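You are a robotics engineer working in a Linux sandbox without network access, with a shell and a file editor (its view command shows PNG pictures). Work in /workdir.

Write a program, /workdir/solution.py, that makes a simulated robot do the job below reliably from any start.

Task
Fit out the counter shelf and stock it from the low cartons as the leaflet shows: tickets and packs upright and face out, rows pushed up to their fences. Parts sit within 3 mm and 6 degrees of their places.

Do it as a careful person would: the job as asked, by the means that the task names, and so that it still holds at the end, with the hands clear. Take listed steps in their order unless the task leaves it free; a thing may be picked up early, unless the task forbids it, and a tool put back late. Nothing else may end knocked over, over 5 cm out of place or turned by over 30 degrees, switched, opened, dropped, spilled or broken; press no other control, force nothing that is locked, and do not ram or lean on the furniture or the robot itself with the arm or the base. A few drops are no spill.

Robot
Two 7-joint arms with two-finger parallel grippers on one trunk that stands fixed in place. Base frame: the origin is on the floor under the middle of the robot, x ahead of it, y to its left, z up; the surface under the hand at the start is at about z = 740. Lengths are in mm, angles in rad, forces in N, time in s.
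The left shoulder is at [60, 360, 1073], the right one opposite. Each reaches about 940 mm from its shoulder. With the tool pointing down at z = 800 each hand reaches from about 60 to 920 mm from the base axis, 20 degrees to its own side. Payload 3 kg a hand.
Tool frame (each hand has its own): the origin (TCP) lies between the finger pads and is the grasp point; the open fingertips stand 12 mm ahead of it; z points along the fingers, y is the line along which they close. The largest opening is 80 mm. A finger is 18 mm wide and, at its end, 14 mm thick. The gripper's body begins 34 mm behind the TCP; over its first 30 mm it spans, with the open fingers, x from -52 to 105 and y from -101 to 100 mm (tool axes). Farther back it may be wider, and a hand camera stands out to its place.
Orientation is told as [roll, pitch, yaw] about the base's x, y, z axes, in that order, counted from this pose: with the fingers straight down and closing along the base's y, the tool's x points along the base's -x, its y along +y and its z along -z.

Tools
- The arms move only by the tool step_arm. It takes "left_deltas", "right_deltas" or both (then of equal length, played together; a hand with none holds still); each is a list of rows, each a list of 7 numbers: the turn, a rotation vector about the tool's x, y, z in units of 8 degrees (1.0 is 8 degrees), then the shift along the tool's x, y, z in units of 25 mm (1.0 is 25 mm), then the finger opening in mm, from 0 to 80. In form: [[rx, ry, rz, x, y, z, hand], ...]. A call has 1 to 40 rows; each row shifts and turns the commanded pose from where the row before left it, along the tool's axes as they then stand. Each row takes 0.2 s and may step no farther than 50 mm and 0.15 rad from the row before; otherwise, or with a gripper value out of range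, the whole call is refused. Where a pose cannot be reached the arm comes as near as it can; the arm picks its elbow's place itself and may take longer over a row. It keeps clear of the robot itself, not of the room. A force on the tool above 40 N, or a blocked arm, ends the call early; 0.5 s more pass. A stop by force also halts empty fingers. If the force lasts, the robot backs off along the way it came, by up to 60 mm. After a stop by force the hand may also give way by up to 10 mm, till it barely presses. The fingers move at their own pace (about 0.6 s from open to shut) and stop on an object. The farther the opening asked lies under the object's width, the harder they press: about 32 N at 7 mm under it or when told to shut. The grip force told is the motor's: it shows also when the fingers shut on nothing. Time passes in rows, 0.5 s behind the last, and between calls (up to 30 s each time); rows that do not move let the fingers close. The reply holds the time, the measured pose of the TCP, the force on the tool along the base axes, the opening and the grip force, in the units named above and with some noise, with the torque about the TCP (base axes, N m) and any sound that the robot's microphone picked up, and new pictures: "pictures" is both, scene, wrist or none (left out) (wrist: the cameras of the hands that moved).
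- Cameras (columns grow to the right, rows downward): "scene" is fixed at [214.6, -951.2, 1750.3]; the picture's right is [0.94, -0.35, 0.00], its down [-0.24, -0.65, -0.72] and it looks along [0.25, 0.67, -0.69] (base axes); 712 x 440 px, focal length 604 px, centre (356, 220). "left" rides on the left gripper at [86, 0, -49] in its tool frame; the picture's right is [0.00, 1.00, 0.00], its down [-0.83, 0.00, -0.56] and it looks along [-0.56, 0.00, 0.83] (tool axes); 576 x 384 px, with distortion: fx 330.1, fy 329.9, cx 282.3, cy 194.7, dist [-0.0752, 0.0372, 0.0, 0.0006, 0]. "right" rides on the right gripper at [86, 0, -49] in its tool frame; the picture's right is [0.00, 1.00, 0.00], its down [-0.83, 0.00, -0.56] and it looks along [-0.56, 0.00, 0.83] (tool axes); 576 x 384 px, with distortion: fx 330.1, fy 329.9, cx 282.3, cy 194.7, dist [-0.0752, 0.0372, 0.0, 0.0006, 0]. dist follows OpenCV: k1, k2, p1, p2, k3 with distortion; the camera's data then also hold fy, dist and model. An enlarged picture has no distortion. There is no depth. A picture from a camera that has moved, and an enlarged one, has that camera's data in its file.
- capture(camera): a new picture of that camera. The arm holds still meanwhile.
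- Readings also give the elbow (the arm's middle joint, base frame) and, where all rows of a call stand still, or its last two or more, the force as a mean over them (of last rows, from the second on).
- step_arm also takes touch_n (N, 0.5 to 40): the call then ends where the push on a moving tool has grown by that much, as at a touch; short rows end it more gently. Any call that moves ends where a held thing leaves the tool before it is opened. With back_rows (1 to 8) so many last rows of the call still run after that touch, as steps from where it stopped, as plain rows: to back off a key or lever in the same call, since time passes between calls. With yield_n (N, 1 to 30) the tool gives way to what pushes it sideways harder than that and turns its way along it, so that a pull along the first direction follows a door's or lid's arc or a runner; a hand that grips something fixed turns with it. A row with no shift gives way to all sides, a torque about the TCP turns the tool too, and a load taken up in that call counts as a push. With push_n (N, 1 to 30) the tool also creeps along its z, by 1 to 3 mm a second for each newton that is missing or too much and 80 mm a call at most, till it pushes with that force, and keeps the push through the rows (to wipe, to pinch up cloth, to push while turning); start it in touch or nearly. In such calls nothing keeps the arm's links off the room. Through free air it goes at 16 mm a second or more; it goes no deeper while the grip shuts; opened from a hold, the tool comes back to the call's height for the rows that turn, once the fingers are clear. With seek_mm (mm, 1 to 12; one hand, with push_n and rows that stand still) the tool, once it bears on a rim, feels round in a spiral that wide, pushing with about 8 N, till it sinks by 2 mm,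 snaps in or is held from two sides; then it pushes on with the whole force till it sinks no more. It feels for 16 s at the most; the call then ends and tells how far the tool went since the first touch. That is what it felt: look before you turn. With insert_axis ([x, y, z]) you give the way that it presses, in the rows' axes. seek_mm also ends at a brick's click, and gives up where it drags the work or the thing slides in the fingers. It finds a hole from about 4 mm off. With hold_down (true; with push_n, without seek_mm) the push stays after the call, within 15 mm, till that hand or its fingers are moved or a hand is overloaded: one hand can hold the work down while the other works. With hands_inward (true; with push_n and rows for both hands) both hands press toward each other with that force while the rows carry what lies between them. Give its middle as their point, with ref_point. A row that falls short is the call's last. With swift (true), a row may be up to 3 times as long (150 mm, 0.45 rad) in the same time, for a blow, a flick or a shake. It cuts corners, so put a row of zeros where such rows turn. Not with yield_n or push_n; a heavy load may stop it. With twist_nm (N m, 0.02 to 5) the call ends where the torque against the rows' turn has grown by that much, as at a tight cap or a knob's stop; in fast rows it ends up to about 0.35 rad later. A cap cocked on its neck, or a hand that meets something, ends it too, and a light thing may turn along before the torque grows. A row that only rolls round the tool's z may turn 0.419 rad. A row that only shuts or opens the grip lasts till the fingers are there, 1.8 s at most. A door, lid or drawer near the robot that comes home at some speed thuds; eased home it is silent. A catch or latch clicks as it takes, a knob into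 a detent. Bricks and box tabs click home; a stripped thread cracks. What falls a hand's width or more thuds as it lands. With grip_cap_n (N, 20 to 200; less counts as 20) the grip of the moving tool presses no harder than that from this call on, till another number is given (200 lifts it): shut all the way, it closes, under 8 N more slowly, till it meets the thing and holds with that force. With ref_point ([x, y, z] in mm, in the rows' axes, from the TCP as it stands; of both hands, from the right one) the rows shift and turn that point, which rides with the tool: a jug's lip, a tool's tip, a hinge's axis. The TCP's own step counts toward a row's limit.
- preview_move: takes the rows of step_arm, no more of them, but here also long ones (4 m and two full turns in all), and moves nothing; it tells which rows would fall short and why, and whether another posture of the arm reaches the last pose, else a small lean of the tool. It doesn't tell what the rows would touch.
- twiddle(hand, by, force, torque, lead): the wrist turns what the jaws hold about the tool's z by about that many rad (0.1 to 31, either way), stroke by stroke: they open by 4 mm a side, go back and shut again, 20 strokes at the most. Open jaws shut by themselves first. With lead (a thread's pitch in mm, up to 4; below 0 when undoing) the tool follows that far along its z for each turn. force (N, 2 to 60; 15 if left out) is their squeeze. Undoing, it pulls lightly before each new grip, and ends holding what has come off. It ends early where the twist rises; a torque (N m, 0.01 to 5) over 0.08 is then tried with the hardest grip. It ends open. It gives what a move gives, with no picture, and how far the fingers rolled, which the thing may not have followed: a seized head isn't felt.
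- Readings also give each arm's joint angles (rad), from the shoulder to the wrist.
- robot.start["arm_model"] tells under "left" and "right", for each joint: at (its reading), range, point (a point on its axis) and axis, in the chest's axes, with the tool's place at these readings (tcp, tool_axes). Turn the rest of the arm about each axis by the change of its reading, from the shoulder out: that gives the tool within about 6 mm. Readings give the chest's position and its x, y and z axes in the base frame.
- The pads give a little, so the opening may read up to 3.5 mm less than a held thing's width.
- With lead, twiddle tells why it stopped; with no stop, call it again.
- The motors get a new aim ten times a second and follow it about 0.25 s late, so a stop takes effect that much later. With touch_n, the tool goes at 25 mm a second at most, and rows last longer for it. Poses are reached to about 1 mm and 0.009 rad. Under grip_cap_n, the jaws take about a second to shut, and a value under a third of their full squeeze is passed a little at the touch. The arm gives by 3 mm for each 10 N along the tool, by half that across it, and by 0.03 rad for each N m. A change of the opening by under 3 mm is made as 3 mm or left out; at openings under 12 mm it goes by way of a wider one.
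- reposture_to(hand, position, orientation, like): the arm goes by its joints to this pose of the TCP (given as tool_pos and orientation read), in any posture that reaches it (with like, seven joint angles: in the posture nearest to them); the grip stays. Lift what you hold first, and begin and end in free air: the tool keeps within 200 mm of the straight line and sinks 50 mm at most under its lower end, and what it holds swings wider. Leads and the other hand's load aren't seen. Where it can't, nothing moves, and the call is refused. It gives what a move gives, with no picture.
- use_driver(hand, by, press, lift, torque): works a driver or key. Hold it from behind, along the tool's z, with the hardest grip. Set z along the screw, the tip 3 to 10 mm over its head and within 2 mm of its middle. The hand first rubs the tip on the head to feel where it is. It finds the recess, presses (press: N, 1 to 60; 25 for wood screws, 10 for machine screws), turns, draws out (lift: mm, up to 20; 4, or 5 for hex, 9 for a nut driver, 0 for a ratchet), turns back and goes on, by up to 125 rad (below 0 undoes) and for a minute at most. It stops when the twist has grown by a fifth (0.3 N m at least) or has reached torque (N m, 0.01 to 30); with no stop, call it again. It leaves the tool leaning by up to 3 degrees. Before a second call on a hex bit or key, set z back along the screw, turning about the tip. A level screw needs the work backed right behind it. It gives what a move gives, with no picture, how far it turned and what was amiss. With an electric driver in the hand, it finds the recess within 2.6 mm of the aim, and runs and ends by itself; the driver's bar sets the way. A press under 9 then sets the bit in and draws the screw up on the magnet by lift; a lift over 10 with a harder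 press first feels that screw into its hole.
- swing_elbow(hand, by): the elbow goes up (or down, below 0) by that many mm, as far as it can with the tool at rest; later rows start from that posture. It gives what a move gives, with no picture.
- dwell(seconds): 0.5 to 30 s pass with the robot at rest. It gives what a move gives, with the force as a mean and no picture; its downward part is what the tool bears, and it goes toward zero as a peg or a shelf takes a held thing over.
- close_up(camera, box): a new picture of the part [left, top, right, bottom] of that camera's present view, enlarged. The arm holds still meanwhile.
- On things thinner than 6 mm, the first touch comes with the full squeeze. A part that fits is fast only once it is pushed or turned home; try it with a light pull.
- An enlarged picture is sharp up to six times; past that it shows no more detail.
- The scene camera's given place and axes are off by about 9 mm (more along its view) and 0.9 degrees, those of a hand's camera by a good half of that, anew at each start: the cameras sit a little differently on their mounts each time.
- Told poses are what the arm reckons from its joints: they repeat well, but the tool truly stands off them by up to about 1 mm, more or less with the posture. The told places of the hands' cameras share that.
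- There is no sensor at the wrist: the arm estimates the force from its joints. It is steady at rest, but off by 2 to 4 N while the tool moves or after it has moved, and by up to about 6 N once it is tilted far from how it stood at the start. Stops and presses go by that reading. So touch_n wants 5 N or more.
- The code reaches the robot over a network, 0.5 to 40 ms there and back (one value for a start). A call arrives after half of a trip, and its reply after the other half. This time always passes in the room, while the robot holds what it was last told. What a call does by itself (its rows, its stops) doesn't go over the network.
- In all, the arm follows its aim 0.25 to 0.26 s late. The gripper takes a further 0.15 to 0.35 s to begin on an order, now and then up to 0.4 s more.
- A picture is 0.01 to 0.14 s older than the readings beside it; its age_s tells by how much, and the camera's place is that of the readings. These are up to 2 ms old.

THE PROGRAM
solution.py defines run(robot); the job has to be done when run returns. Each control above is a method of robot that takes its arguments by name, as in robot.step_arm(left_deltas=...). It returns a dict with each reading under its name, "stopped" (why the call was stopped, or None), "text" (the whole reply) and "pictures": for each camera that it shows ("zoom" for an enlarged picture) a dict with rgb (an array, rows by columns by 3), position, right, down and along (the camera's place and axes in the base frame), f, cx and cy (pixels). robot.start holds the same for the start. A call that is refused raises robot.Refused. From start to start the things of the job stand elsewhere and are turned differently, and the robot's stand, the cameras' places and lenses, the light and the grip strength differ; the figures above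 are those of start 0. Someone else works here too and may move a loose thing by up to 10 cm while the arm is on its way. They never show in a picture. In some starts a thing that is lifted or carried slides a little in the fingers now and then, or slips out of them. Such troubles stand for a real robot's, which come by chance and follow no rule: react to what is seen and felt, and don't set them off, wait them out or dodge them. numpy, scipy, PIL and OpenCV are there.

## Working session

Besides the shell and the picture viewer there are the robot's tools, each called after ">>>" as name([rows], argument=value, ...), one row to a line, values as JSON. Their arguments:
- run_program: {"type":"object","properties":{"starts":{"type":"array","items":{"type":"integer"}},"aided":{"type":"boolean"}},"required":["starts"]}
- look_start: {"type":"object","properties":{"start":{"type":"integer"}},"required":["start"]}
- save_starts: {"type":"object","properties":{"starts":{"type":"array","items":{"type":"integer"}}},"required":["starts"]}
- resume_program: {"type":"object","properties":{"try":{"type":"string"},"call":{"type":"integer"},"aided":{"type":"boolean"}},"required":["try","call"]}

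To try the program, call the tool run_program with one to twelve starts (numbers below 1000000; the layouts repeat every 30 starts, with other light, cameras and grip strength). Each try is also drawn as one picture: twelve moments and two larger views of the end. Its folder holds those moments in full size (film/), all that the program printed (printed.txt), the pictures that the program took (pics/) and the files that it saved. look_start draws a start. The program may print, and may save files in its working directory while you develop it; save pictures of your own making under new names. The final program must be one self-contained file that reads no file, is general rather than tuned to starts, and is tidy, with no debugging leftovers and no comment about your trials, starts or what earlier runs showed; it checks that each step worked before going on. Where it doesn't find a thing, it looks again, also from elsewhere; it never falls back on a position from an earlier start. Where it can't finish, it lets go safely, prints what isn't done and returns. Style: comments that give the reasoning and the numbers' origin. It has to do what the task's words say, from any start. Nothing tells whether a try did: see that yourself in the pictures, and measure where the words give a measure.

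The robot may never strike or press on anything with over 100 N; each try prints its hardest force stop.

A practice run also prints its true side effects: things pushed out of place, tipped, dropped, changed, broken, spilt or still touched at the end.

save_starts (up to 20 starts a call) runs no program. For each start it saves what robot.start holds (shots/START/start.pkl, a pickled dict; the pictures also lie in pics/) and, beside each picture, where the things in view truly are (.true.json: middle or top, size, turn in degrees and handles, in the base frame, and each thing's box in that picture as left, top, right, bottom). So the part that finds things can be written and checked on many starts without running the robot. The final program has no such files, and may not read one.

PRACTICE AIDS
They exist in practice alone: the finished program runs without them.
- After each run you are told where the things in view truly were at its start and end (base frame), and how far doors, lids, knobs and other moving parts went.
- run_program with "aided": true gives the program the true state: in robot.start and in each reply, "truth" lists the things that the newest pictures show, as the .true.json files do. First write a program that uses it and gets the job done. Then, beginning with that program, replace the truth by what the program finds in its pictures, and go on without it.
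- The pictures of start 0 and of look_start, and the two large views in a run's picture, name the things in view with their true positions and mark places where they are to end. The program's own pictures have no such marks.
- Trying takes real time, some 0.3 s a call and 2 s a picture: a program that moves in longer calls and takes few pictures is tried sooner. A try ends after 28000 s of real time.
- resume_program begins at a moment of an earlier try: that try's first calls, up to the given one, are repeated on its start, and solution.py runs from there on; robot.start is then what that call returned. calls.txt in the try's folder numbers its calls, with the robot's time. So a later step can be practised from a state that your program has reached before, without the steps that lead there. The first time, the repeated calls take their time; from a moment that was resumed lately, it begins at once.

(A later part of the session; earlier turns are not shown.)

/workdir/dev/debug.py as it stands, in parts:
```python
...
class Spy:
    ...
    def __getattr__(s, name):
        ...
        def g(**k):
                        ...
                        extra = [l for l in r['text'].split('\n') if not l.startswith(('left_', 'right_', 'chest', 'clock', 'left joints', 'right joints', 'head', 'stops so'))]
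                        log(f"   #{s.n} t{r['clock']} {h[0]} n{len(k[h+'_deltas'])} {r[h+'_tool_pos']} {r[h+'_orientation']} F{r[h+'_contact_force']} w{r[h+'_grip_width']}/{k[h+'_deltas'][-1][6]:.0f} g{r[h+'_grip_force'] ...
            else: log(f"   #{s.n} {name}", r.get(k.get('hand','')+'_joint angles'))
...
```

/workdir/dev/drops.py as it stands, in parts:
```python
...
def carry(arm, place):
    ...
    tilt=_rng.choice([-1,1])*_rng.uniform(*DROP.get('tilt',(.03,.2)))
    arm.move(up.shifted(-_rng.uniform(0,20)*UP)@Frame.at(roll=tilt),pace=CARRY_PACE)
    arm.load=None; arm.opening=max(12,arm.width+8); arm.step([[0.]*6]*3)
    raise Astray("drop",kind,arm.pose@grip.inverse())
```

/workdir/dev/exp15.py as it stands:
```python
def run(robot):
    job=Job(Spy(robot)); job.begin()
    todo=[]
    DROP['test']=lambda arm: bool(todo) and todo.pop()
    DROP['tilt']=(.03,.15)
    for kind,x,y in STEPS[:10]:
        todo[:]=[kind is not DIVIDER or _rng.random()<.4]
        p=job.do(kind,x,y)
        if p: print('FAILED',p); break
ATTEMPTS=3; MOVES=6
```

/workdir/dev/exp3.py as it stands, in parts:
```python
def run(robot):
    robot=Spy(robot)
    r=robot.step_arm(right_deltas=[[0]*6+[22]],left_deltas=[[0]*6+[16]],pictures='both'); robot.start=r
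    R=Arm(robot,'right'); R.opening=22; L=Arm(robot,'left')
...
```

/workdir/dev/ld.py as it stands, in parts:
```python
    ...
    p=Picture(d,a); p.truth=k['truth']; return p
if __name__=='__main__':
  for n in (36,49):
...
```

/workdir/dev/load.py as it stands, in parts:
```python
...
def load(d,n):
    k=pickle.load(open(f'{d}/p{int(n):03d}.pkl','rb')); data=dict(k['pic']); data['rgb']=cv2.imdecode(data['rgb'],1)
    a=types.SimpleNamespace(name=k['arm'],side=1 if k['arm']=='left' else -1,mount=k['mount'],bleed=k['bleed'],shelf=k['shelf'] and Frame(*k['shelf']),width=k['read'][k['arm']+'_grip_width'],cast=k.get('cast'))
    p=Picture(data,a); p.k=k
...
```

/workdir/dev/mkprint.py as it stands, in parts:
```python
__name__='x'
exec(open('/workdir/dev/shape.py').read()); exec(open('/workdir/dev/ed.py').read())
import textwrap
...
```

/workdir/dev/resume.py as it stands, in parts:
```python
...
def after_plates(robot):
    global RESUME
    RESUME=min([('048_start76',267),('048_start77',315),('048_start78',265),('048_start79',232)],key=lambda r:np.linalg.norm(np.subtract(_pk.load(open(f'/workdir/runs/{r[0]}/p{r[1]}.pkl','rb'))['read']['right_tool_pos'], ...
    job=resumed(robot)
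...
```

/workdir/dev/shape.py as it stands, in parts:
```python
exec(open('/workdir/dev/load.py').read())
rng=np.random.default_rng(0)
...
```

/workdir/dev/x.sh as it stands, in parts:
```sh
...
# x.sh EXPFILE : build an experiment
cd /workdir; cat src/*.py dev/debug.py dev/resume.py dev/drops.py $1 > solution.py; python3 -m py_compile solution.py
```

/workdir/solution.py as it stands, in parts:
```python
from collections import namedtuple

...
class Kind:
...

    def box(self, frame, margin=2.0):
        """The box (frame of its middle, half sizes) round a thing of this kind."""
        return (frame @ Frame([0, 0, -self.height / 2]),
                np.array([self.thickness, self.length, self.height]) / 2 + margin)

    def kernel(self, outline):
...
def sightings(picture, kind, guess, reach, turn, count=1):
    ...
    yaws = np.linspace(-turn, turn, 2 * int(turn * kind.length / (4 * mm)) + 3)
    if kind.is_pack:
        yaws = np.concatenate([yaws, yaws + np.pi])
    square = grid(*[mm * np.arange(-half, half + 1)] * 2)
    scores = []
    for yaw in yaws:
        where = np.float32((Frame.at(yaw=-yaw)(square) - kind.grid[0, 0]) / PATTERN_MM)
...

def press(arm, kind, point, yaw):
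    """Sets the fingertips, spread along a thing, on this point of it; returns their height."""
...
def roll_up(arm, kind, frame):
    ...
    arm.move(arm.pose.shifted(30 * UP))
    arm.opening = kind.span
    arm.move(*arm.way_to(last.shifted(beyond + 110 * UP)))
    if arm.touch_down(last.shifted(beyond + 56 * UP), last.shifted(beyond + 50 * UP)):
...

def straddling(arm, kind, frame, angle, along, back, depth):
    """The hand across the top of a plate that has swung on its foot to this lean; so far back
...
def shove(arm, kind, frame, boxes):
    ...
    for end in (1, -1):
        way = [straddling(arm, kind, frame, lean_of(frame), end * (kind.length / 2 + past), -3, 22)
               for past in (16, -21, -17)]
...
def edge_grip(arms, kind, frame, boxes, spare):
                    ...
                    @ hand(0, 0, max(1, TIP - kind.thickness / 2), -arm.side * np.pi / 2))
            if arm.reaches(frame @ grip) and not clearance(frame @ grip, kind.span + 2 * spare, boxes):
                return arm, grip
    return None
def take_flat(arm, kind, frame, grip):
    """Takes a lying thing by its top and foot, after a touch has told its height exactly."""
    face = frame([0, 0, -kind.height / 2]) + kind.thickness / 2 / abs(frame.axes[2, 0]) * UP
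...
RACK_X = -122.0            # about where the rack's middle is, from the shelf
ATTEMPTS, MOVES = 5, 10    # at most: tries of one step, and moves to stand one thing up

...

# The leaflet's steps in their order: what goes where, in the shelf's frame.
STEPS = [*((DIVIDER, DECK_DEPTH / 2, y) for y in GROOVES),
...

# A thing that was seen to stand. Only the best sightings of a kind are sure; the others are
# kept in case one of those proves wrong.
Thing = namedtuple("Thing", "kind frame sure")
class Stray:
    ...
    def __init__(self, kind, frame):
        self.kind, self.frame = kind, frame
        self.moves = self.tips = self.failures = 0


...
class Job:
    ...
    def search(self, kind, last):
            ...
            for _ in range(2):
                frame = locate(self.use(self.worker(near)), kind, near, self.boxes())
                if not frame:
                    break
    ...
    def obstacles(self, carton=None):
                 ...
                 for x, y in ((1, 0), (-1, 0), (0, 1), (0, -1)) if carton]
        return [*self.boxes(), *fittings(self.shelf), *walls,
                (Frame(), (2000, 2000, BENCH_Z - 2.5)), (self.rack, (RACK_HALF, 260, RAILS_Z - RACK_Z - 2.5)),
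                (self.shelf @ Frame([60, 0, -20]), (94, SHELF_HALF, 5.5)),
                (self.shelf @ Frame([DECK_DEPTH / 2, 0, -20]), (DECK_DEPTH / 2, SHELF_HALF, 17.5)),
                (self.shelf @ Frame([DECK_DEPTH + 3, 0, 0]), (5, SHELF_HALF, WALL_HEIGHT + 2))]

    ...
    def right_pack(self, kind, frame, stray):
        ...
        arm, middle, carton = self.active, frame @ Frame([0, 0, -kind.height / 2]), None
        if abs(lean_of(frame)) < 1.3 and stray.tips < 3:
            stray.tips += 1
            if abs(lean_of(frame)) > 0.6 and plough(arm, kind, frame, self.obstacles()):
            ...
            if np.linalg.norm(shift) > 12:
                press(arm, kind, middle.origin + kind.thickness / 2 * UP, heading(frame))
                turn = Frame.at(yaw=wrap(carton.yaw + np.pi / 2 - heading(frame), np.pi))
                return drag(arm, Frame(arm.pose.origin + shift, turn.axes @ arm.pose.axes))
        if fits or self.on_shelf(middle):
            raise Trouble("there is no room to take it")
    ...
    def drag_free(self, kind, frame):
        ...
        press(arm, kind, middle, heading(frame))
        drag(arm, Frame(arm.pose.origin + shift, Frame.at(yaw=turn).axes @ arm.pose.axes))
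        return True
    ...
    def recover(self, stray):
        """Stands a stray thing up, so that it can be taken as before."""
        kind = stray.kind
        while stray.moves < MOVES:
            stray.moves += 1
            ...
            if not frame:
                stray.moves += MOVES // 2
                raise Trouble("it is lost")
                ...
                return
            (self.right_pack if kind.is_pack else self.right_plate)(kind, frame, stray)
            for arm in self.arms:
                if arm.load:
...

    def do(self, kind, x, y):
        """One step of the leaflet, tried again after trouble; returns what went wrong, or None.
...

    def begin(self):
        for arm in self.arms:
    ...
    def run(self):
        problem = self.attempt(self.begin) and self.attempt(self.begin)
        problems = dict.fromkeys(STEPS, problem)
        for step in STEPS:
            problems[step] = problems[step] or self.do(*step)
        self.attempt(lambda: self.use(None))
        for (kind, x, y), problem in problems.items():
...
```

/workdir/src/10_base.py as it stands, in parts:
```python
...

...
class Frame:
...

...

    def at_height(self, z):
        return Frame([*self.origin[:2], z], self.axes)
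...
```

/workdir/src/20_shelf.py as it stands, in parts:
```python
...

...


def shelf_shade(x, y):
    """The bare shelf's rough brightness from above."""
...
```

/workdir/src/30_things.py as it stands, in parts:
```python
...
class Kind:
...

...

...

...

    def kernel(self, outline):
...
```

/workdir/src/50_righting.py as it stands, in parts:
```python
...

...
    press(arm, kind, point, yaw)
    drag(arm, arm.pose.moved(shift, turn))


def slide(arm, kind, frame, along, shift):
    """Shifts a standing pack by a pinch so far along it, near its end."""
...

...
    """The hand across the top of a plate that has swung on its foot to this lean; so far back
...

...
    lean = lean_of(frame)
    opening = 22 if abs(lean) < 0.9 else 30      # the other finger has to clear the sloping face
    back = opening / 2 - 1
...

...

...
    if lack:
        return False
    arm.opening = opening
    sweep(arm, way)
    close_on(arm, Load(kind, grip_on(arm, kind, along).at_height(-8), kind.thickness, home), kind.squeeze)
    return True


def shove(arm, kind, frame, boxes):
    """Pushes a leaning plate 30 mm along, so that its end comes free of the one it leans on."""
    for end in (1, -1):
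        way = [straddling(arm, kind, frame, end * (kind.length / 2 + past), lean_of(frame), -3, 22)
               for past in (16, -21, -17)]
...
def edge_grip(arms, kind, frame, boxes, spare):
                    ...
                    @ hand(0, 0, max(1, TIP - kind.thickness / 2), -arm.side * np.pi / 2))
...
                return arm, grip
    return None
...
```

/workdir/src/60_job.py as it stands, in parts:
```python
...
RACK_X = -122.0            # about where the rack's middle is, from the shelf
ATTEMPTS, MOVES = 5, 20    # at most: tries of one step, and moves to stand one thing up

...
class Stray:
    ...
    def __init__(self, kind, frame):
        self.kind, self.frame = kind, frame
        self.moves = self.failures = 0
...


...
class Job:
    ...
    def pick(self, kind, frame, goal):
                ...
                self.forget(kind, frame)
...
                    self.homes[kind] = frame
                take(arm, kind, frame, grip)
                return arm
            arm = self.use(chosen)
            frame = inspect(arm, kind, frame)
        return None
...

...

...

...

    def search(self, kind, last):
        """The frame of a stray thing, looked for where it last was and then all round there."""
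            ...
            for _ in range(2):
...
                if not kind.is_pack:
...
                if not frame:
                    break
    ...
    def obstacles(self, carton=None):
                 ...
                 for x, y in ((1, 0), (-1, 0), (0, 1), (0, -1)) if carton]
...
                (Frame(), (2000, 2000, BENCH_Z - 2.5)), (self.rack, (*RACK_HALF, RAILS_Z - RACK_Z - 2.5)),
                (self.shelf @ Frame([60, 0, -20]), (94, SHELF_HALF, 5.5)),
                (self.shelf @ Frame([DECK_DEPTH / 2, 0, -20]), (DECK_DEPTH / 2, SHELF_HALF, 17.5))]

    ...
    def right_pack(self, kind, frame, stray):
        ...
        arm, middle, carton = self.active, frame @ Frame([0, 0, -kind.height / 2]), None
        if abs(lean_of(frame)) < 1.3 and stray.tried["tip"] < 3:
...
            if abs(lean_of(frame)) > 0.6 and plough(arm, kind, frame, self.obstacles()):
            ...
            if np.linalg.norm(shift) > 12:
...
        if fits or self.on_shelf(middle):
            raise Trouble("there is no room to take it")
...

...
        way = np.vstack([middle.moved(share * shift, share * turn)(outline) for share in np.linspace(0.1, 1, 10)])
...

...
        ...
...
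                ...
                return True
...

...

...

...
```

View /workdir/view/a.jpg

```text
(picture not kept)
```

```bash
cd /workdir && cat > /tmp/e.py <<'E'
exec(open('/workdir/dev/ed.py').read())
sub(B,'from collections import namedtuple','from collections import Counter, namedtuple')
cut(R,'def pull_up','def shove','''def pull_up(arm, kind, frame, home, boxes, bite):
    """Takes a leaning plate: one finger catches its top edge and swings it up about its foot, going
    deeper as it does, and then both close on it. Where the boxes are in the way the fingers keep
    higher; if that leaves less than this bite, nothing is done."""
    lean = lean_of(frame)
    opening = 22 if abs(lean) < 0.9 else 30      # the other finger has to clear the sloping face
    back = opening / 2 - 1
    stages = [(lean, back - 6, 9), *((lean + share * (np.sign(lean) * back / kind.height - lean), back,
                                      9 + 16 * share ** 2) for share in np.linspace(0, 1, 9))]

    def plan(along):
        way = [straddling(arm, kind, frame, along, *stage) for stage in stages]
        rises = np.array([clearance(pose, opening, boxes) for pose in way])
        rises[-1] = max(rises[-1], clearance(way[-1], kind.thickness, boxes))
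        lack = max(0, bite - min(np.array(stages)[:, 2] - rises))
        return lack, rises.max() + abs(along) / 20, along, [pose.shifted(rise * UP) for pose, rise in zip(way, rises)]

    lack, _, along, way = min(map(plan, np.linspace(-1, 1, 21) * (kind.length / 2 - 8)))
    if lack:
        return False
    arm.opening = opening
    sweep(arm, way)
    close_on(arm, Load(kind, grip_on(arm, kind, along).at_height(-8), kind.thickness, home), kind.squeeze)
    return True


''')
sub(R,'def straddling(arm, kind, frame, angle, along, back, depth):','def straddling(arm, kind, frame, along, angle, back, depth):')
sub(R,'straddling(arm, kind, frame, lean_of(frame), end * (kind.length / 2 + past), -3, 22)','straddling(arm, kind, frame, end * (kind.length / 2 + past), lean_of(frame), -3, 22)')
sub(R,'''            if arm.reaches(frame @ grip) and not clearance(frame @ grip, kind.span + 2 * spare, boxes):
''','''            openings = (kind.span + 2 * spare, kind.height)
            if arm.reaches(frame @ grip) and not any(clearance(frame @ grip, width, boxes) for width in openings):
''')
sub(J,'ATTEMPTS, MOVES = 5, 10 ','ATTEMPTS, MOVES = 5, 20 ')
sub(J,'''        self.moves = self.tips = self.failures = 0
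''','''        self.moves = self.failures = 0
        self.tried = Counter()
''')
sub(J,'''stray.tips < 3:
            stray.tips += 1''','''stray.tried["tip"] < 3:
            stray.tried["tip"] += 1''')
sub(J,'''                self.homes[kind] = frame
                if not kind.is_pack and not self.on_shelf(frame):
                    slot = 0 if kind in TICKETS else 1 if kind in FENCES else 2.5
                    self.rack = Frame.at(*frame.origin[:2], RACK_Z, wrap(frame.yaw, np.pi)) @ Frame([(1.5 - slot) * SLOT_PITCH, 0, 0])
''','''                if not self.on_shelf(frame):
                    self.homes[kind] = frame
''')
sub(J,'''    def search(self, kind, last):''','''    def follow_rack(self, pictures):
        """Finds the rack again. If it has shifted, its slots and what stands in them have too."""
        before, self.rack = self.rack, find_rack(pictures, self.rack, self.boxes())

        def followed(kind, frame):
            x, y, _ = before.inverse()(frame.origin)
            slot = self.rack @ Frame([RACK_SLOTS[abs(RACK_SLOTS - x).argmin()], y, kind.height])
            stays = kind.is_pack or self.on_shelf(frame) or np.linalg.norm(slot.origin - frame.origin) < 3
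            return frame if stays else slot

        self.standing = [Thing(kind, followed(kind, frame), sure) for kind, frame, sure in self.standing]
        self.homes = {kind: followed(kind, frame) for kind, frame in self.homes.items()}

    def search(self, kind, last):''')
sub(J,'''                frame = locate(self.use(self.worker(near)), kind, near, self.boxes())
''','''                pictures = look_round(self.use(self.worker(near)), near)
                if not kind.is_pack:
                    self.follow_rack(pictures)
                frame = locate(pictures, kind, near, self.boxes())
''')
sub(J,'(self.rack, (RACK_HALF, 260, RAILS_Z - RACK_Z - 2.5))','(self.rack, (*RACK_HALF, RAILS_Z - RACK_Z - 2.5))')
cut(J,'    def drag_free','    def stands_again','''    def blocked(self, kind, middle, shift, turn=0.0):
        """Whether a lying plate would run into something if it were shifted and turned so."""
        outline = [[0, y, z] for y in np.linspace(-0.47, 0.47, 24) * kind.length
                   for z in np.linspace(-1, 1, 8) * (kind.height / 2 - 5)]
        way = np.vstack([Frame(middle.origin + share * shift, Frame.at(yaw=share * turn).axes @ middle.axes)(outline)
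                         for share in np.linspace(0.1, 1, 10)])
        return depth_in(way, [*self.boxes(), back_wall(self.shelf)]) > 0

    def draw_in(self, kind, middle):
        """Draws a plate that hangs into the gap beside the rack a stroke toward the rack's middle. The
        fingertips hold it level while they are over the outer pair of rails, or over the holders."""
        x = self.rack.inverse()(middle.origin)[0]
        spots = np.array([[0, y, z] for y in np.linspace(-1, 1, 11) * kind.length / 4
                          for z in np.linspace(-1, 1, 21) * (kind.height / 2 - 7)])
        for ledge in (self.rack.at_height(RAILS_Z) @ Frame([np.sign(x) * RACK_SLOTS[-1], 0, 0]),
                      self.shelf @ Frame([HOLDER_X, 0, HOLDER_Z])):
            outside = np.sign(x) * (ledge.inverse() @ middle)(spots)[:, 0]
            best = np.argmin(5 * abs(outside) + np.linalg.norm(spots, axis=1))
            shift = -np.sign(x) * (outside[best] + 14) * ledge.axes[:, 0]
            if abs(x) > RACK_SLOTS[-1] and -10 < outside[best] < 14 and not self.blocked(kind, middle, shift):
                point = Frame(middle(spots[best])).at_height(ledge.origin[2] + kind.thickness)
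                haul(self.active, kind, point.origin, heading(middle), shift)
                return True
        return False

    def drag_free(self, kind, middle):
        """Drags a plate that lies on the rack or on the deck to the nearest place on it where there is
        room to take it, and turns it square on the way. Along the rails it slides best."""
        floor, half = self.rack.at_height(RAILS_Z), np.subtract(RACK_HALF, 8)
        if self.on_shelf(middle):
            floor, half = self.shelf @ Frame([DECK_DEPTH / 2, 0, 0]), np.array([DECK_DEPTH / 2, SHELF_HALF])
        if np.any(abs(floor.inverse()(middle.origin)) > [*half + 8, 10]):
            return False
        flat = Frame.at(*middle.origin[:2], floor.origin[2] + kind.thickness / 2, heading(middle),
                        np.sign(lean_of(middle)) * np.pi / 2)

        def will_do(shift, turn, spare):
            goal = Frame(flat.origin + shift, Frame.at(yaw=turn).axes @ flat.axes)
            return (np.all(abs(floor.inverse()(goal.origin)[:2]) <= half) and not self.blocked(kind, flat, shift, turn)
                    and edge_grip(self.arms, kind, facing(kind, kind.top(goal)), self.obstacles(), spare))

        turns = wrap(floor.yaw - heading(middle) + np.pi / 2 * np.arange(-1, 3))
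        ways = sorted((3 * abs(x) + abs(y) + 100 * abs(turn), x, y, turn) for turn in turns[abs(turns) < 2]
                      for x in range(-80, 81, 5) for y in (-120, -60, -20, 0, 20, 60, 120) if np.hypot(x, y) > 5)
        for spare in (5, 1):
            for _, x, y, turn in ways:
                if will_do(floor.axes @ [x, y, 0], turn, spare):
                    haul(self.active, kind, flat.origin, heading(middle), floor.axes @ [x, y, 0], turn)
                    return True
        return False

    def right_plate(self, kind, frame, stray):
        """One move toward standing a plate in the rack again; returns whether there was room for any.
        The likeliest move comes first, but after two tries it makes way for the others."""
        arm, frame, steepness = self.active, facing(kind, frame), abs(wrap(lean_of(frame), np.pi))
        moves = {
            "swing": lambda: pull_up(arm, kind, frame, self.homes[kind], self.obstacles(), 6),
            "graze": lambda: pull_up(arm, kind, frame, self.homes[kind], self.obstacles(), 2),
            "shove": lambda: shove(arm, kind, frame, self.boxes()),
            "take": lambda: self.pass_back(kind, frame),
            "draw": lambda: self.draw_in(kind, kind.middle(frame)),
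            "drag": lambda: self.drag_free(kind, kind.middle(frame))}
        if abs(lean_of(frame)) > 1.4:
            names = ["take", "draw", "drag"]
        elif steepness > 1.2:
            names = ["take", "draw", "drag", "swing"]
        elif steepness > 0.9:
            names = ["swing", "draw", "drag", "graze"]
        else:
            names = ["swing", "shove", "graze"]
        for name in sorted(names, key=lambda name: stray.tried[name] // 2):
            stray.tried[name] += 1
            log('MOVE', name)
            if moves[name]():
                return True
            stray.tried[name] -= 1
        return False

''')
sub(R,'''def slide(arm''','''def haul(arm, kind, point, yaw, shift, turn=0.0):
    """Shifts a lying thing, and turns it, by this point of its upper face."""
    press(arm, kind, point, yaw)
    drag(arm, Frame(arm.pose.origin + shift, Frame.at(yaw=turn).axes @ arm.pose.axes))


def slide(arm''')
sub(J,'''                press(arm, kind, middle.origin + kind.thickness / 2 * UP, heading(frame))
                turn = Frame.at(yaw=wrap(carton.yaw + np.pi / 2 - heading(frame), np.pi))
                return drag(arm, Frame(arm.pose.origin + shift, turn.axes @ arm.pose.axes))
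''','''                turn = wrap(carton.yaw + np.pi / 2 - heading(frame), np.pi)
                return haul(arm, kind, middle.origin + kind.thickness / 2 * UP, heading(frame), shift, turn)
''')
sub(J,'''(DECK_DEPTH / 2, SHELF_HALF, 17.5)),
                (self.shelf @ Frame([DECK_DEPTH + 3, 0, 0]), (5, SHELF_HALF, WALL_HEIGHT + 2))]''','''(DECK_DEPTH / 2, SHELF_HALF, 17.5))]''')
sub(J,'return [*self.boxes(), *fittings(self.shelf), *walls,','return [*self.boxes(), *fittings(self.shelf), back_wall(self.shelf), *walls,')
sub(SH,'''def shelf_shade''','''def back_wall(shelf):
    return shelf @ Frame([DECK_DEPTH + 3, 0, 0]), (5, SHELF_HALF, WALL_HEIGHT + 2)


def shelf_shade''')
sub(T,'''    def box(self, frame, margin=2.0):
        """The box (frame of its middle, half sizes) round a thing of this kind."""
        return (frame @ Frame([0, 0, -self.height / 2]),
                np.array([self.thickness, self.length, self.height]) / 2 + margin)
''','''    def middle(self, frame):
        return frame @ Frame([0, 0, -self.height / 2])

    def top(self, middle):
        return middle @ Frame([0, 0, self.height / 2])

    def box(self, frame):
        """The box (frame of its middle, half sizes) round a thing of this kind, with 2 mm to spare."""
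        return self.middle(frame), np.array([self.thickness, self.length, self.height]) / 2 + 2
''')
sub(B,'''    def at_height(self, z):''','''    def moved(self, shift, turn):
        """Shifted, and turned about the vertical."""
        return Frame(self.origin + shift, Frame.at(yaw=turn).axes @ self.axes)

    def at_height(self, z):''')
sub(R,'Frame(arm.pose.origin + shift, Frame.at(yaw=turn).axes @ arm.pose.axes)','arm.pose.moved(shift, turn)')
sub(J,'Frame(flat.origin + shift, Frame.at(yaw=turn).axes @ flat.axes)','flat.moved(shift, turn)')
sub(J,'''[Frame(middle.origin + share * shift, Frame.at(yaw=share * turn).axes @ middle.axes)(outline)
                         for share in np.linspace(0.1, 1, 10)]''','[middle.moved(share * shift, share * turn)(outline) for share in np.linspace(0.1, 1, 10)]')
E
python3 /tmp/e.py; grep -n "kind.height / 2\]" src/*.py; grep -n "\.box(" src/*.py dev/debug.py | cut -c1-150
```

```text
src/45_finding.py:255:    return middle @ Frame([0, 0, kind.height / 2])
src/50_righting.py:108:    floor = press(arm, kind, frame([0, 0, -kind.height / 2]) + kind.thickness / 2 * UP, heading(frame)) - kind.thickness
src/50_righting.py:219:    face = frame([0, 0, -kind.height / 2]) + kind.thickness / 2 / abs(frame.axes[2, 0]) * UP
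src/60_job.py:212:                middle = frame([0, 0, -kind.height / 2])
src/60_job.py:289:        arm, middle, carton = self.active, frame @ Frame([0, 0, -kind.height / 2]), None
src/60_job.py:468:            stray.frame = frame @ Frame([0, 0, -kind.height / 2])
src/60_job.py:110:        return [*(kind.box(frame) for kind, frame, sure in self.standing if sure),
src/60_job.py:111:                *(kind.box(self.shelf @ seat) for kind, seat in self.placed.values())]
src/60_job.py:496:            boxes = [other.box(arm.shelf @ place) for other, place in [*self.placed.values(), (kind, hover)]]
```

```bash
cd /workdir && cat > /tmp/e.py <<'E'
exec(open('/workdir/dev/ed.py').read())
sub(F,'    return middle @ Frame([0, 0, kind.height / 2])','    return kind.top(middle)')
sub(R,'press(arm, kind, frame([0, 0, -kind.height / 2]) + kind.thickness / 2 * UP, heading(frame)) - kind.thickness','press(arm, kind, upper_face(kind, frame), heading(frame)) - kind.thickness')
sub(R,'''def press(arm''','''def upper_face(kind, frame):
    """The middle of a lying thing's upper face."""
    return kind.middle(frame).origin + kind.thickness / 2 * UP


def press(arm''')
cut(R,'''    """Takes a lying thing by its top and foot, after''','''    arm.opening = kind.span
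    grasp''','''    """Takes a lying thing by its top and foot. A touch first tells its height exactly, unless it is
    a sloping plate, which that would tip; there the fingers go a little deeper instead."""
    if kind.is_pack or abs(frame.axes[2, 0]) > 0.999:
        face = upper_face(kind, frame)
        frame = frame.shifted((press(arm, kind, face, heading(frame)) - face[2]) * UP)
        arm.move(arm.pose.shifted(70 * UP))
    else:
        frame = frame.shifted(-1.5 * UP)
''')
sub(J,'middle = frame([0, 0, -kind.height / 2])','middle = kind.middle(frame).origin')
sub(J,'self.active, frame @ Frame([0, 0, -kind.height / 2]), None','self.active, kind.middle(frame), None')
sub(J,'stray.frame = frame @ Frame([0, 0, -kind.height / 2])','stray.frame = kind.middle(frame)')
sub(J,'middle.origin + kind.thickness / 2 * UP, heading(frame), shift','upper_face(kind, frame), heading(frame), shift')
sub(J,'''        """Stands a stray thing up, so that it can be taken as before."""
        kind = stray.kind
        while stray.moves < MOVES:''','''        """Stands a stray thing up, so that it can be taken as before. One that there is no room for
        stays stray, and gets another try when its neighbours are gone."""
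        kind = stray.kind
        while stray in self.strays and stray.moves < MOVES:''')
sub(J,'stray.moves += MOVES // 2','stray.moves += MOVES // 5')
sub(J,'''            (self.right_pack if kind.is_pack else self.right_plate)(kind, frame, stray)
''','''            if kind.is_pack:
                self.right_pack(kind, frame, stray)
            elif not self.right_plate(kind, frame, stray):
                return
''')
cut(J,'    def do(self','    def begin','''    def gather(self, kind):
        """Sees to the stray things of a kind, the least handled first, and again after trouble."""
        for _ in range(3):
            strays = [stray for stray in self.strays if stray.kind is kind]
            for stray in sorted(strays, key=lambda stray: stray.moves):
                stray.failures += bool(self.attempt(lambda: self.recover(stray), stray))
            if not any(stray.failures and stray in self.strays for stray in strays):
                return

    def do(self, kind, x, y):
        """One step of the leaflet, tried again after trouble; returns what went wrong, or None."""
        for _ in range(ATTEMPTS):
            log('=====', kind.name, x, y)
            self.gather(kind)
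            problem = self.attempt(lambda: (self.stock if kind.is_pack else self.fit)(kind, x, y))
            if not problem:
                break
        return problem

''')
cut(J,'        problems = dict.fromkeys','        self.attempt(lambda: self.use(None))','''        problems = dict.fromkeys(STEPS, problem or "its turn did not come")
        for stage in [] if problem else STAGES:
            for step in stage + stage[:-1]:      # a second go, with the rest of the stage out of the way
                problems[step] = problems[step] and self.do(*step)
''')
cut(J,"# The leaflet's steps","\n# A thing that was seen",'''# The leaflet's stages in their order. A step tells what goes where, in the shelf's frame.
STAGES = [[(DIVIDER, DECK_DEPTH / 2, y) for y in GROOVES],
          [(kind, FENCE_X, y) for kind, y in zip((LONG_FENCE, SHORT_FENCE, LONG_FENCE), LANES)],
          [(kind, HOLDER_X, y) for kind, y in zip(TICKETS, LANES)],
          *([(kind, (i + 0.5) * kind.thickness, y) for i in range(count)]
            for kind, y, count in zip(PACKS, LANES, (3, 3, 4)))]
STEPS = sum(STAGES, [])
''')
cut('dev/drops.py','    arm.move(up.shifted','    arm.load=None','''    if _rng.random()<DROP.get('across',0):
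        arm.move(up,pace=CARRY_PACE); up=across[_rng.integers(len(across))].shifted(10*UP)
    arm.move(up.shifted(-_rng.uniform(0,20)*UP)@Frame.at(roll=tilt),pace=CARRY_PACE)
''')
open('/workdir/dev/exp15.py','w').write('''def run(robot):
    job=Job(Spy(robot)); job.begin()
    todo=[]
    DROP['test']=lambda arm: bool(todo) and todo.pop()
    DROP['tilt']=(.03,.15); DROP['across']=.35
    for kind,x,y in STEPS[:10]:
        todo[:]=[kind is not DIVIDER or _rng.random()<.5]
        p=job.do(kind,x,y)
        if p: print('FAILED',p); break
ATTEMPTS=2; MOVES=10
''')
E
python3 /tmp/e.py; dev/x.sh dev/exp15.py; python3 -m pyflakes solution.py 2>&1 | head
```

```text
python3.13: No module named pyflakes
```

```bash
cd /workdir && cat > dev/fake.py <<'E'
# kinematic stand-in: smoke test of the planning code
exec(open('/workdir/dev/load.py').read())
import time
MV=[]
def log(*a):
    if a[0]=='MOVE': MV.append(a[1])
class Fake:
    class Refused(Exception): pass
    def __init__(s):
        s.start=pickle.load(open('/workdir/shots/0/start.pkl','rb')); s.r=dict(s.start)
    def step_arm(s,**k):
        h='left' if 'left_deltas' in k else 'right'; r=s.r=dict(s.r)
        p=hand(*r[h+'_tool_pos'],*r[h+'_orientation'][::-1])
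        for row in k[h+'_deltas']: p=p@Frame.twist(np.r_[np.array(row[3:6])*25,np.radians(row[:3])*8])
        r[h+'_tool_pos']=p.origin; r[h+'_orientation']=Rotation.from_matrix((p@FINGERS_DOWN).axes).as_euler('xyz')
        r[h+'_grip_width']=row[6] or (s.kind.height if r[h+'_grip_width']>40 else s.kind.thickness)
        r['stopped']='touch' if k.get('touch_n')==5.5 else None; r['text']=''
        return r
    def reposture_to(s,**k): return s.r
    swing_elbow=reposture_to
def job_for(n,kind):
    rb=Fake(); rb.kind=kind; job=Job(rb); job.shelf=Frame.at(517,50,DECK_Z); job.rack=Frame.at(517+RACK_X,50,RACK_Z,.02)
    for a in job.arms: a.shelf=job.shelf
    job.placed={(x,y):(k,seat_of(k,x,y)) for k,x,y in STEPS[:n]}
    homes=[(3,100),(2,100),(3,-100),(2,-100),(1,150),(1,0),(1,-150),(0,125),(0,0),(0,-125)]
    fr=[job.rack@Frame([RACK_SLOTS[i],y,k.height]) for (i,y),(k,_,_) in zip(homes,STEPS)]
    job.standing=[Thing(STEPS[i][0],fr[i],True) for i in range(n+1,10)]; job.homes[kind]=fr[n]; job.active=job.arms[0]
    return job
if __name__=='__main__':
  for n,x,y,z,yaw,lean in [(0,-92,100,778,0,-35),(3,-60,-100,753,0,110),(3,-80,-100,758,0,90),(1,-105,100,758,5,90),(5,-140,0,757.5,0,90),(5,-53,0,750,0,-65),(5,-52,0,750,0,115),(7,-50,130,755,0,55),(7,-50,130,755,0,-125),(7,-32,130,766.5,0,90),(7,30,130,769.5,0,90),(2,100,-30,770,70,90),(5,30,0,769.5,10,90),(7,-150,120,762,0,50),(4,-152,150,772,0,-40)]:
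    kind=STEPS[n][0]; job=job_for(n,kind); MV.clear(); t=time.time()
    f=kind.top(Frame.at(517+x,50+y,z,np.radians(yaw),np.radians(lean)))
    try: r=job.right_plate(kind,f,Stray(kind,f))
    except Trouble as e: r=e
    a=job.active
    print(kind.name,x,y,z,lean,MV,r,(a.pose.origin-[517,50,0]).round(),round(a.angles(a.pose)[2],2),round(time.time()-t,1))
E
python3 dev/fake.py
```

```text
divider -92 100 778 -35 ['swing', 'shove'] True [-111.  157.  791.] -1.57 0.7
divider -60 -100 753 110 ['take', 'draw'] True [ -87. -100.  778.] 0.0 0.3
divider -80 -100 758 90 ['take', 'draw', 'drag'] True [-105. -101.  776.] 0.02 2.0
divider -105 100 758 90 ['take'] True [ -17. -169. 1080.] 3.14 0.0
short fence -140 0 757.5 90 ['take', 'draw', 'drag'] True [-140.  -20.  775.] 0.02 0.2
short fence -53 0 750 -65 ['swing', 'draw'] True [-89.  -0. 777.] 0.0 0.6
short fence -52 0 750 115 ['take', 'draw'] True [-89.  -0. 777.] 0.0 0.2
blue ticket -50 130 755 55 ['swing', 'draw'] True [-92. 129. 777.] 0.0 0.6
blue ticket -50 130 755 -125 ['take', 'draw'] True [-92. 129. 777.] 0.0 0.1
blue ticket -32 130 766.5 90 ['take', 'draw'] True [-41. 130. 786.] 0.0 0.1
blue ticket 30 130 769.5 90 ['take', 'draw', 'drag'] True [ 60. 130. 788.] -1.57 1.2
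divider 100 -30 770 90 ['take'] True [ -21.   69. 1079.] -3.14 0.0
short fence 30 0 769.5 90 ['take'] True [ -15. -164. 1084.] 3.14 0.2
blue ticket -150 120 762 50 ['swing'] True [-170.  120.  783.] -1.57 0.7
long fence -152 150 772 -40 ['swing'] True [-138.  175.  784.] -1.57 0.8
```

```bash
cd /workdir && cat > /tmp/e.py <<'E'
exec(open('/workdir/dev/ed.py').read())
cut(J,'''            shift = -np.sign(x) * (outside''','''                return True
        return False

    def drag_free''','''            spot, shift = middle(spots[best]), -np.sign(x) * (outside[best] + 14) * ledge.axes[:, 0]
            rests = -10 < outside[best] < 14 and spot[2] > RAILS_Z - 4
            if abs(x) > RACK_SLOTS[-1] and rests and not self.blocked(kind, middle, shift):
                haul(self.active, kind, np.r_[spot[:2], ledge.origin[2] + kind.thickness], heading(middle), shift)
''')
E
python3 /tmp/e.py; python3 dev/fake.py | sed -n 6,10p; dev/x.sh dev/exp15.py
```

```text
short fence -53 0 750 -65 ['swing', 'draw'] True [-89.  -0. 777.] 0.0 0.7
short fence -52 0 750 115 ['take', 'draw'] True [-89.  -0. 777.] 0.0 0.2
blue ticket -50 130 755 55 ['swing', 'draw'] True [-41. 130. 786.] 0.0 0.7
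blue ticket -50 130 755 -125 ['take', 'draw'] True [-41. 130. 786.] 0.0 0.1
blue ticket -32 130 766.5 90 ['take', 'draw'] True [-41. 130. 786.] 0.0 0.1
```

>>> run_program(starts=[88,89,90,91], aided=true)

```text
start 88: the program ran to its end; ended at 680 s after 341 calls; force stops 1, the hardest at 40 N; side effects: none; picture: runs/061_start88/film.png
truly, at the start (base frame, mm): lane divider middle [418.0, 152.0, 774.0], turned -93.0 degrees; lane divider middle [406.0, -48.0, 774.0], turned -93.0 degrees; lane divider middle [449.0, 150.0, 774.0], turned -93.0 degrees; lane divider middle [437.0, -49.0, 774.0], turned -93.0 degrees; long front fence middle [390.0, 203.0, 767.0], turned -93.0 degrees; blue price ticket middle [343.0, -69.0, 771.0], turned -93.0 degrees; short front fence middle [381.0, 54.0, 767.0], turned -93.0 degrees; yellow price ticket middle [357.0, 181.0, 771.0], turned -93.0 degrees; long front fence middle [373.0, -95.0, 767.0], turned -93.0 degrees; purple price ticket middle [350.0, 56.0, 771.0], turned -93.0 degrees; lavender wipes pack middle [452.0, 453.0, 787.0], turned -98.0 degrees; pocket wipes pack middle [515.0, 443.0, 777.0], turned -102.0 degrees; travel wipes pack middle [577.0, 433.0, 776.0], turned -99.0 degrees; lavender wipes pack middle [639.0, 422.0, 787.0], turned 79.0 degrees; pocket wipes pack middle [701.0, 412.0, 777.0], turned -98.0 degrees; travel wipes pack middle [402.0, -277.0, 776.0], turned -91.0 degrees
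truly, at the end (base frame, mm): lane divider middle [592.0, 106.0, 784.0], turned 0.0 degrees; lane divider middle [445.0, -54.0, 751.0], turned -96.0 degrees; lane divider middle [592.0, 254.0, 784.0], turned 0.0 degrees; lane divider middle [593.0, -5.0, 784.0], turned -180.0 degrees; long front fence middle [380.0, 205.0, 767.0], turned -96.0 degrees; blue price ticket middle [323.0, -65.0, 771.0], turned -96.0 degrees; short front fence middle [365.0, 56.0, 767.0], turned -96.0 degrees; yellow price ticket middle [347.0, 184.0, 771.0], turned -96.0 degrees; long front fence middle [350.0, -92.0, 767.0], turned -96.0 degrees; purple price ticket middle [335.0, 59.0, 771.0], turned -96.0 degrees; lavender wipes pack middle [452.0, 453.0, 787.0], turned -98.0 degrees; lavender wipes pack middle [639.0, 422.0, 787.0], turned 79.0 degrees; pocket wipes pack middle [701.0, 412.0, 777.0], turned -98.0 degrees; travel wipes pack middle [402.0, -277.0, 776.0], turned -91.0 degrees; lavender wipes pack middle [465.0, -280.0, 787.0], turned -95.0 degrees; travel wipes pack middle [591.0, -285.0, 776.0], turned -94.0 degrees

 42 divider drop;
 76 divider drop; L87:t90
 146 divider drop; L157:t84
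 167 divider the fingers did not close on it; L180:t81
 185 divider the fingers did not close on it; L196:t81 L226:t81 231 the fingers did not get round it; L244:t81 L259:t81 L274:t62
 279 divider the fingers did not close on it; L290:t60 L317:t68
 322 divider the fingers did not close on it; L334:t69
 339 divider the fingers did not close on it;FAILED it has fallen and could not be stood up

start 89: the program ran to its end; ended at 668 s after 322 calls; force stops 0; side effects: none; picture: runs/061_start89/film.png
truly, at the start (base frame, mm): lane divider middle [408.0, 28.0, 774.0], turned -91.0 degrees; lane divider middle [406.0, -172.0, 774.0], turned -91.0 degrees; lane divider middle [439.0, 27.0, 774.0], turned -91.0 degrees; lane divider middle [437.0, -173.0, 774.0], turned -91.0 degrees; long front fence middle [378.0, 77.0, 767.0], turned -91.0 degrees; blue price ticket middle [344.0, -197.0, 771.0], turned -91.0 degrees; short front fence middle [376.0, -72.0, 767.0], turned -91.0 degrees; yellow price ticket middle [346.0, 53.0, 771.0], turned -91.0 degrees; long front fence middle [375.0, -221.0, 767.0], turned -91.0 degrees; purple price ticket middle [345.0, -72.0, 771.0], turned -91.0 degrees; lavender wipes pack middle [442.0, 312.0, 787.0], turned -87.0 degrees; pocket wipes pack middle [505.0, 314.0, 777.0], turned -91.0 degrees; travel wipes pack middle [568.0, 315.0, 776.0], turned -88.0 degrees; lavender wipes pack middle [631.0, 317.0, 787.0], turned 90.0 degrees; pocket wipes pack middle [694.0, 318.0, 777.0], turned -87.0 degrees; travel wipes pack middle [388.0, -409.0, 776.0], turned -85.0 degrees
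truly, at the end (base frame, mm): lane divider middle [593.0, 154.0, 784.0], turned 0.0 degrees; lane divider middle [587.0, -105.0, 790.0], turned 180.0 degrees; lane divider middle [593.0, 6.0, 784.0], turned 0.0 degrees; lane divider middle [454.0, -165.0, 752.0], turned -91.0 degrees; long front fence middle [376.0, 77.0, 767.0], turned -91.0 degrees; blue price ticket middle [338.0, -196.0, 771.0], turned -91.0 degrees; short front fence middle [372.0, -72.0, 767.0], turned -91.0 degrees; yellow price ticket middle [344.0, 54.0, 771.0], turned -91.0 degrees; long front fence middle [370.0, -221.0, 767.0], turned -91.0 degrees; purple price ticket middle [341.0, -71.0, 771.0], turned -91.0 degrees; lavender wipes pack middle [442.0, 312.0, 787.0], turned -87.0 degrees; pocket wipes pack middle [505.0, 314.0, 777.0], turned -91.0 degrees; travel wipes pack middle [568.0, 315.0, 776.0], turned -88.0 degrees; lavender wipes pack middle [631.0, 317.0, 787.0], turned 90.0 degrees; pocket wipes pack middle [694.0, 318.0, 777.0], turned -87.0 degrees; travel wipes pack middle [388.0, -409.0, 776.0], turned -85.0 degrees

 60 divider drop; L79:t80 L94:t90
 156 divider drop; L173:t114 L188:t114 L203:t114 L218:t114 L233:t114 L248:t114 L263:t113 L278:t113 L293:t113 L308:t112
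 321 divider it slipped out of the fingers;FAILED it slipped out of the fingers

start 90: the program ran to its end; ended at 373 s after 187 calls; force stops 0; side effects: none; picture: runs/061_start90/film.png
truly, at the start (base frame, mm): lane divider middle [515.0, 76.0, 774.0], turned -90.0 degrees; lane divider middle [513.0, -124.0, 774.0], turned -90.0 degrees; lane divider middle [546.0, 76.0, 774.0], turned -90.0 degrees; lane divider middle [544.0, -124.0, 774.0], turned -90.0 degrees; long front fence middle [484.0, 125.0, 767.0], turned -90.0 degrees; blue price ticket middle [451.0, -149.0, 771.0], turned -90.0 degrees; yellow price ticket middle [453.0, 101.0, 771.0], turned -90.0 degrees; long front fence middle [482.0, -173.0, 767.0], turned -90.0 degrees; lavender wipes pack middle [527.0, 381.0, 787.0], turned -98.0 degrees; pocket wipes pack middle [589.0, 370.0, 777.0], turned -102.0 degrees; travel wipes pack middle [651.0, 359.0, 776.0], turned -99.0 degrees; lavender wipes pack middle [713.0, 349.0, 787.0], turned 79.0 degrees; pocket wipes pack middle [775.0, 338.0, 777.0], turned -98.0 degrees; travel wipes pack middle [486.0, -354.0, 776.0], turned -90.0 degrees; lavender wipes pack middle [549.0, -356.0, 787.0], turned -94.0 degrees; pocket wipes pack middle [612.0, -359.0, 777.0], turned 89.0 degrees
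truly, at the end (base frame, mm): lane divider middle [692.0, 204.0, 784.0], turned 0.0 degrees; lane divider middle [518.0, -127.0, 774.0], turned -90.0 degrees; lane divider middle [550.0, 73.0, 774.0], turned -90.0 degrees; lane divider middle [549.0, -127.0, 774.0], turned -90.0 degrees; long front fence middle [487.0, 123.0, 767.0], turned -90.0 degrees; blue price ticket middle [455.0, -151.0, 771.0], turned -90.0 degrees; short front fence middle [487.0, -27.0, 767.0], turned -90.0 degrees; yellow price ticket middle [456.0, 99.0, 771.0], turned -90.0 degrees; long front fence middle [486.0, -176.0, 767.0], turned -90.0 degrees; purple price ticket middle [456.0, -27.0, 771.0], turned -90.0 degrees; lavender wipes pack middle [527.0, 381.0, 787.0], turned -98.0 degrees; pocket wipes pack middle [589.0, 370.0, 777.0], turned -102.0 degrees; travel wipes pack middle [651.0, 359.0, 776.0], turned -99.0 degrees; lavender wipes pack middle [713.0, 349.0, 787.0], turned 79.0 degrees; pocket wipes pack middle [775.0, 338.0, 777.0], turned -98.0 degrees; travel wipes pack middle [486.0, -354.0, 776.0], turned -90.0 degrees

 42 divider drop; L57:t35 L71:t35
 120 divider drop; L135:t90 144 the fingers did not get round it; L157:t90 182 the left arm does not reach [555.  30. 862.]; 184 the left arm does not reach [555.  30. 862.]; 186 the left arm does not reach [ 475. -128.  862.];FAILED the left arm does not reach [ 475. -128.  862.]

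start 91: the program ran to its end; ended at 591 s after 319 calls; force stops 0; side effects: none; picture: runs/061_start91/film.png
truly, at the start (base frame, mm): lane divider middle [452.0, 51.0, 774.0], turned -92.0 degrees; lane divider middle [444.0, -148.0, 774.0], turned -92.0 degrees; lane divider middle [483.0, 50.0, 774.0], turned -92.0 degrees; lane divider middle [475.0, -150.0, 774.0], turned -92.0 degrees; long front fence middle [423.0, 102.0, 767.0], turned -92.0 degrees; blue price ticket middle [381.0, -171.0, 771.0], turned -92.0 degrees; short front fence middle [417.0, -47.0, 767.0], turned -92.0 degrees; yellow price ticket middle [391.0, 79.0, 771.0], turned -92.0 degrees; long front fence middle [411.0, -196.0, 767.0], turned -92.0 degrees; purple price ticket middle [386.0, -46.0, 771.0], turned -92.0 degrees; lavender wipes pack middle [421.0, 322.0, 787.0], turned -98.0 degrees; pocket wipes pack middle [483.0, 311.0, 777.0], turned -102.0 degrees; travel wipes pack middle [545.0, 300.0, 776.0], turned -99.0 degrees; lavender wipes pack middle [607.0, 290.0, 787.0], turned 79.0 degrees; pocket wipes pack middle [669.0, 279.0, 777.0], turned -98.0 degrees; travel wipes pack middle [513.0, -372.0, 776.0], turned -95.0 degrees
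truly, at the end (base frame, mm): lane divider middle [642.0, 154.0, 784.0], turned 0.0 degrees; lane divider middle [498.0, -133.0, 745.0], turned -94.0 degrees; lane divider middle [643.0, 6.0, 784.0], turned 0.0 degrees; lane divider middle [642.0, -106.0, 784.0], turned 180.0 degrees; long front fence middle [419.0, 103.0, 767.0], turned -96.0 degrees; blue price ticket middle [362.0, -166.0, 771.0], turned -96.0 degrees; short front fence middle [405.0, -45.0, 767.0], turned -96.0 degrees; yellow price ticket middle [388.0, 82.0, 771.0], turned -96.0 degrees; long front fence middle [389.0, -193.0, 768.0], turned -96.0 degrees; purple price ticket middle [374.0, -42.0, 771.0], turned -96.0 degrees; lavender wipes pack middle [421.0, 322.0, 787.0], turned -98.0 degrees; pocket wipes pack middle [483.0, 311.0, 777.0], turned -102.0 degrees; travel wipes pack middle [545.0, 300.0, 776.0], turned -99.0 degrees; lavender wipes pack middle [607.0, 290.0, 787.0], turned 79.0 degrees; travel wipes pack middle [513.0, -372.0, 776.0], turned -95.0 degrees; lavender wipes pack middle [576.0, -379.0, 787.0], turned -98.0 degrees

 42 divider drop; L57:t35 L71:t35 L98:t4
 159 divider drop; L170:t120 L185:t93?
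 190 divider the fingers did not close on it; L201:t90 210 the fingers did not get round it; L223:t90 232 the fingers did not get round it; L267:t83 L277:t83 L287:t83 L298:t83 L308:t83 L318:t83FAILED it has fallen and could not be stood up
```

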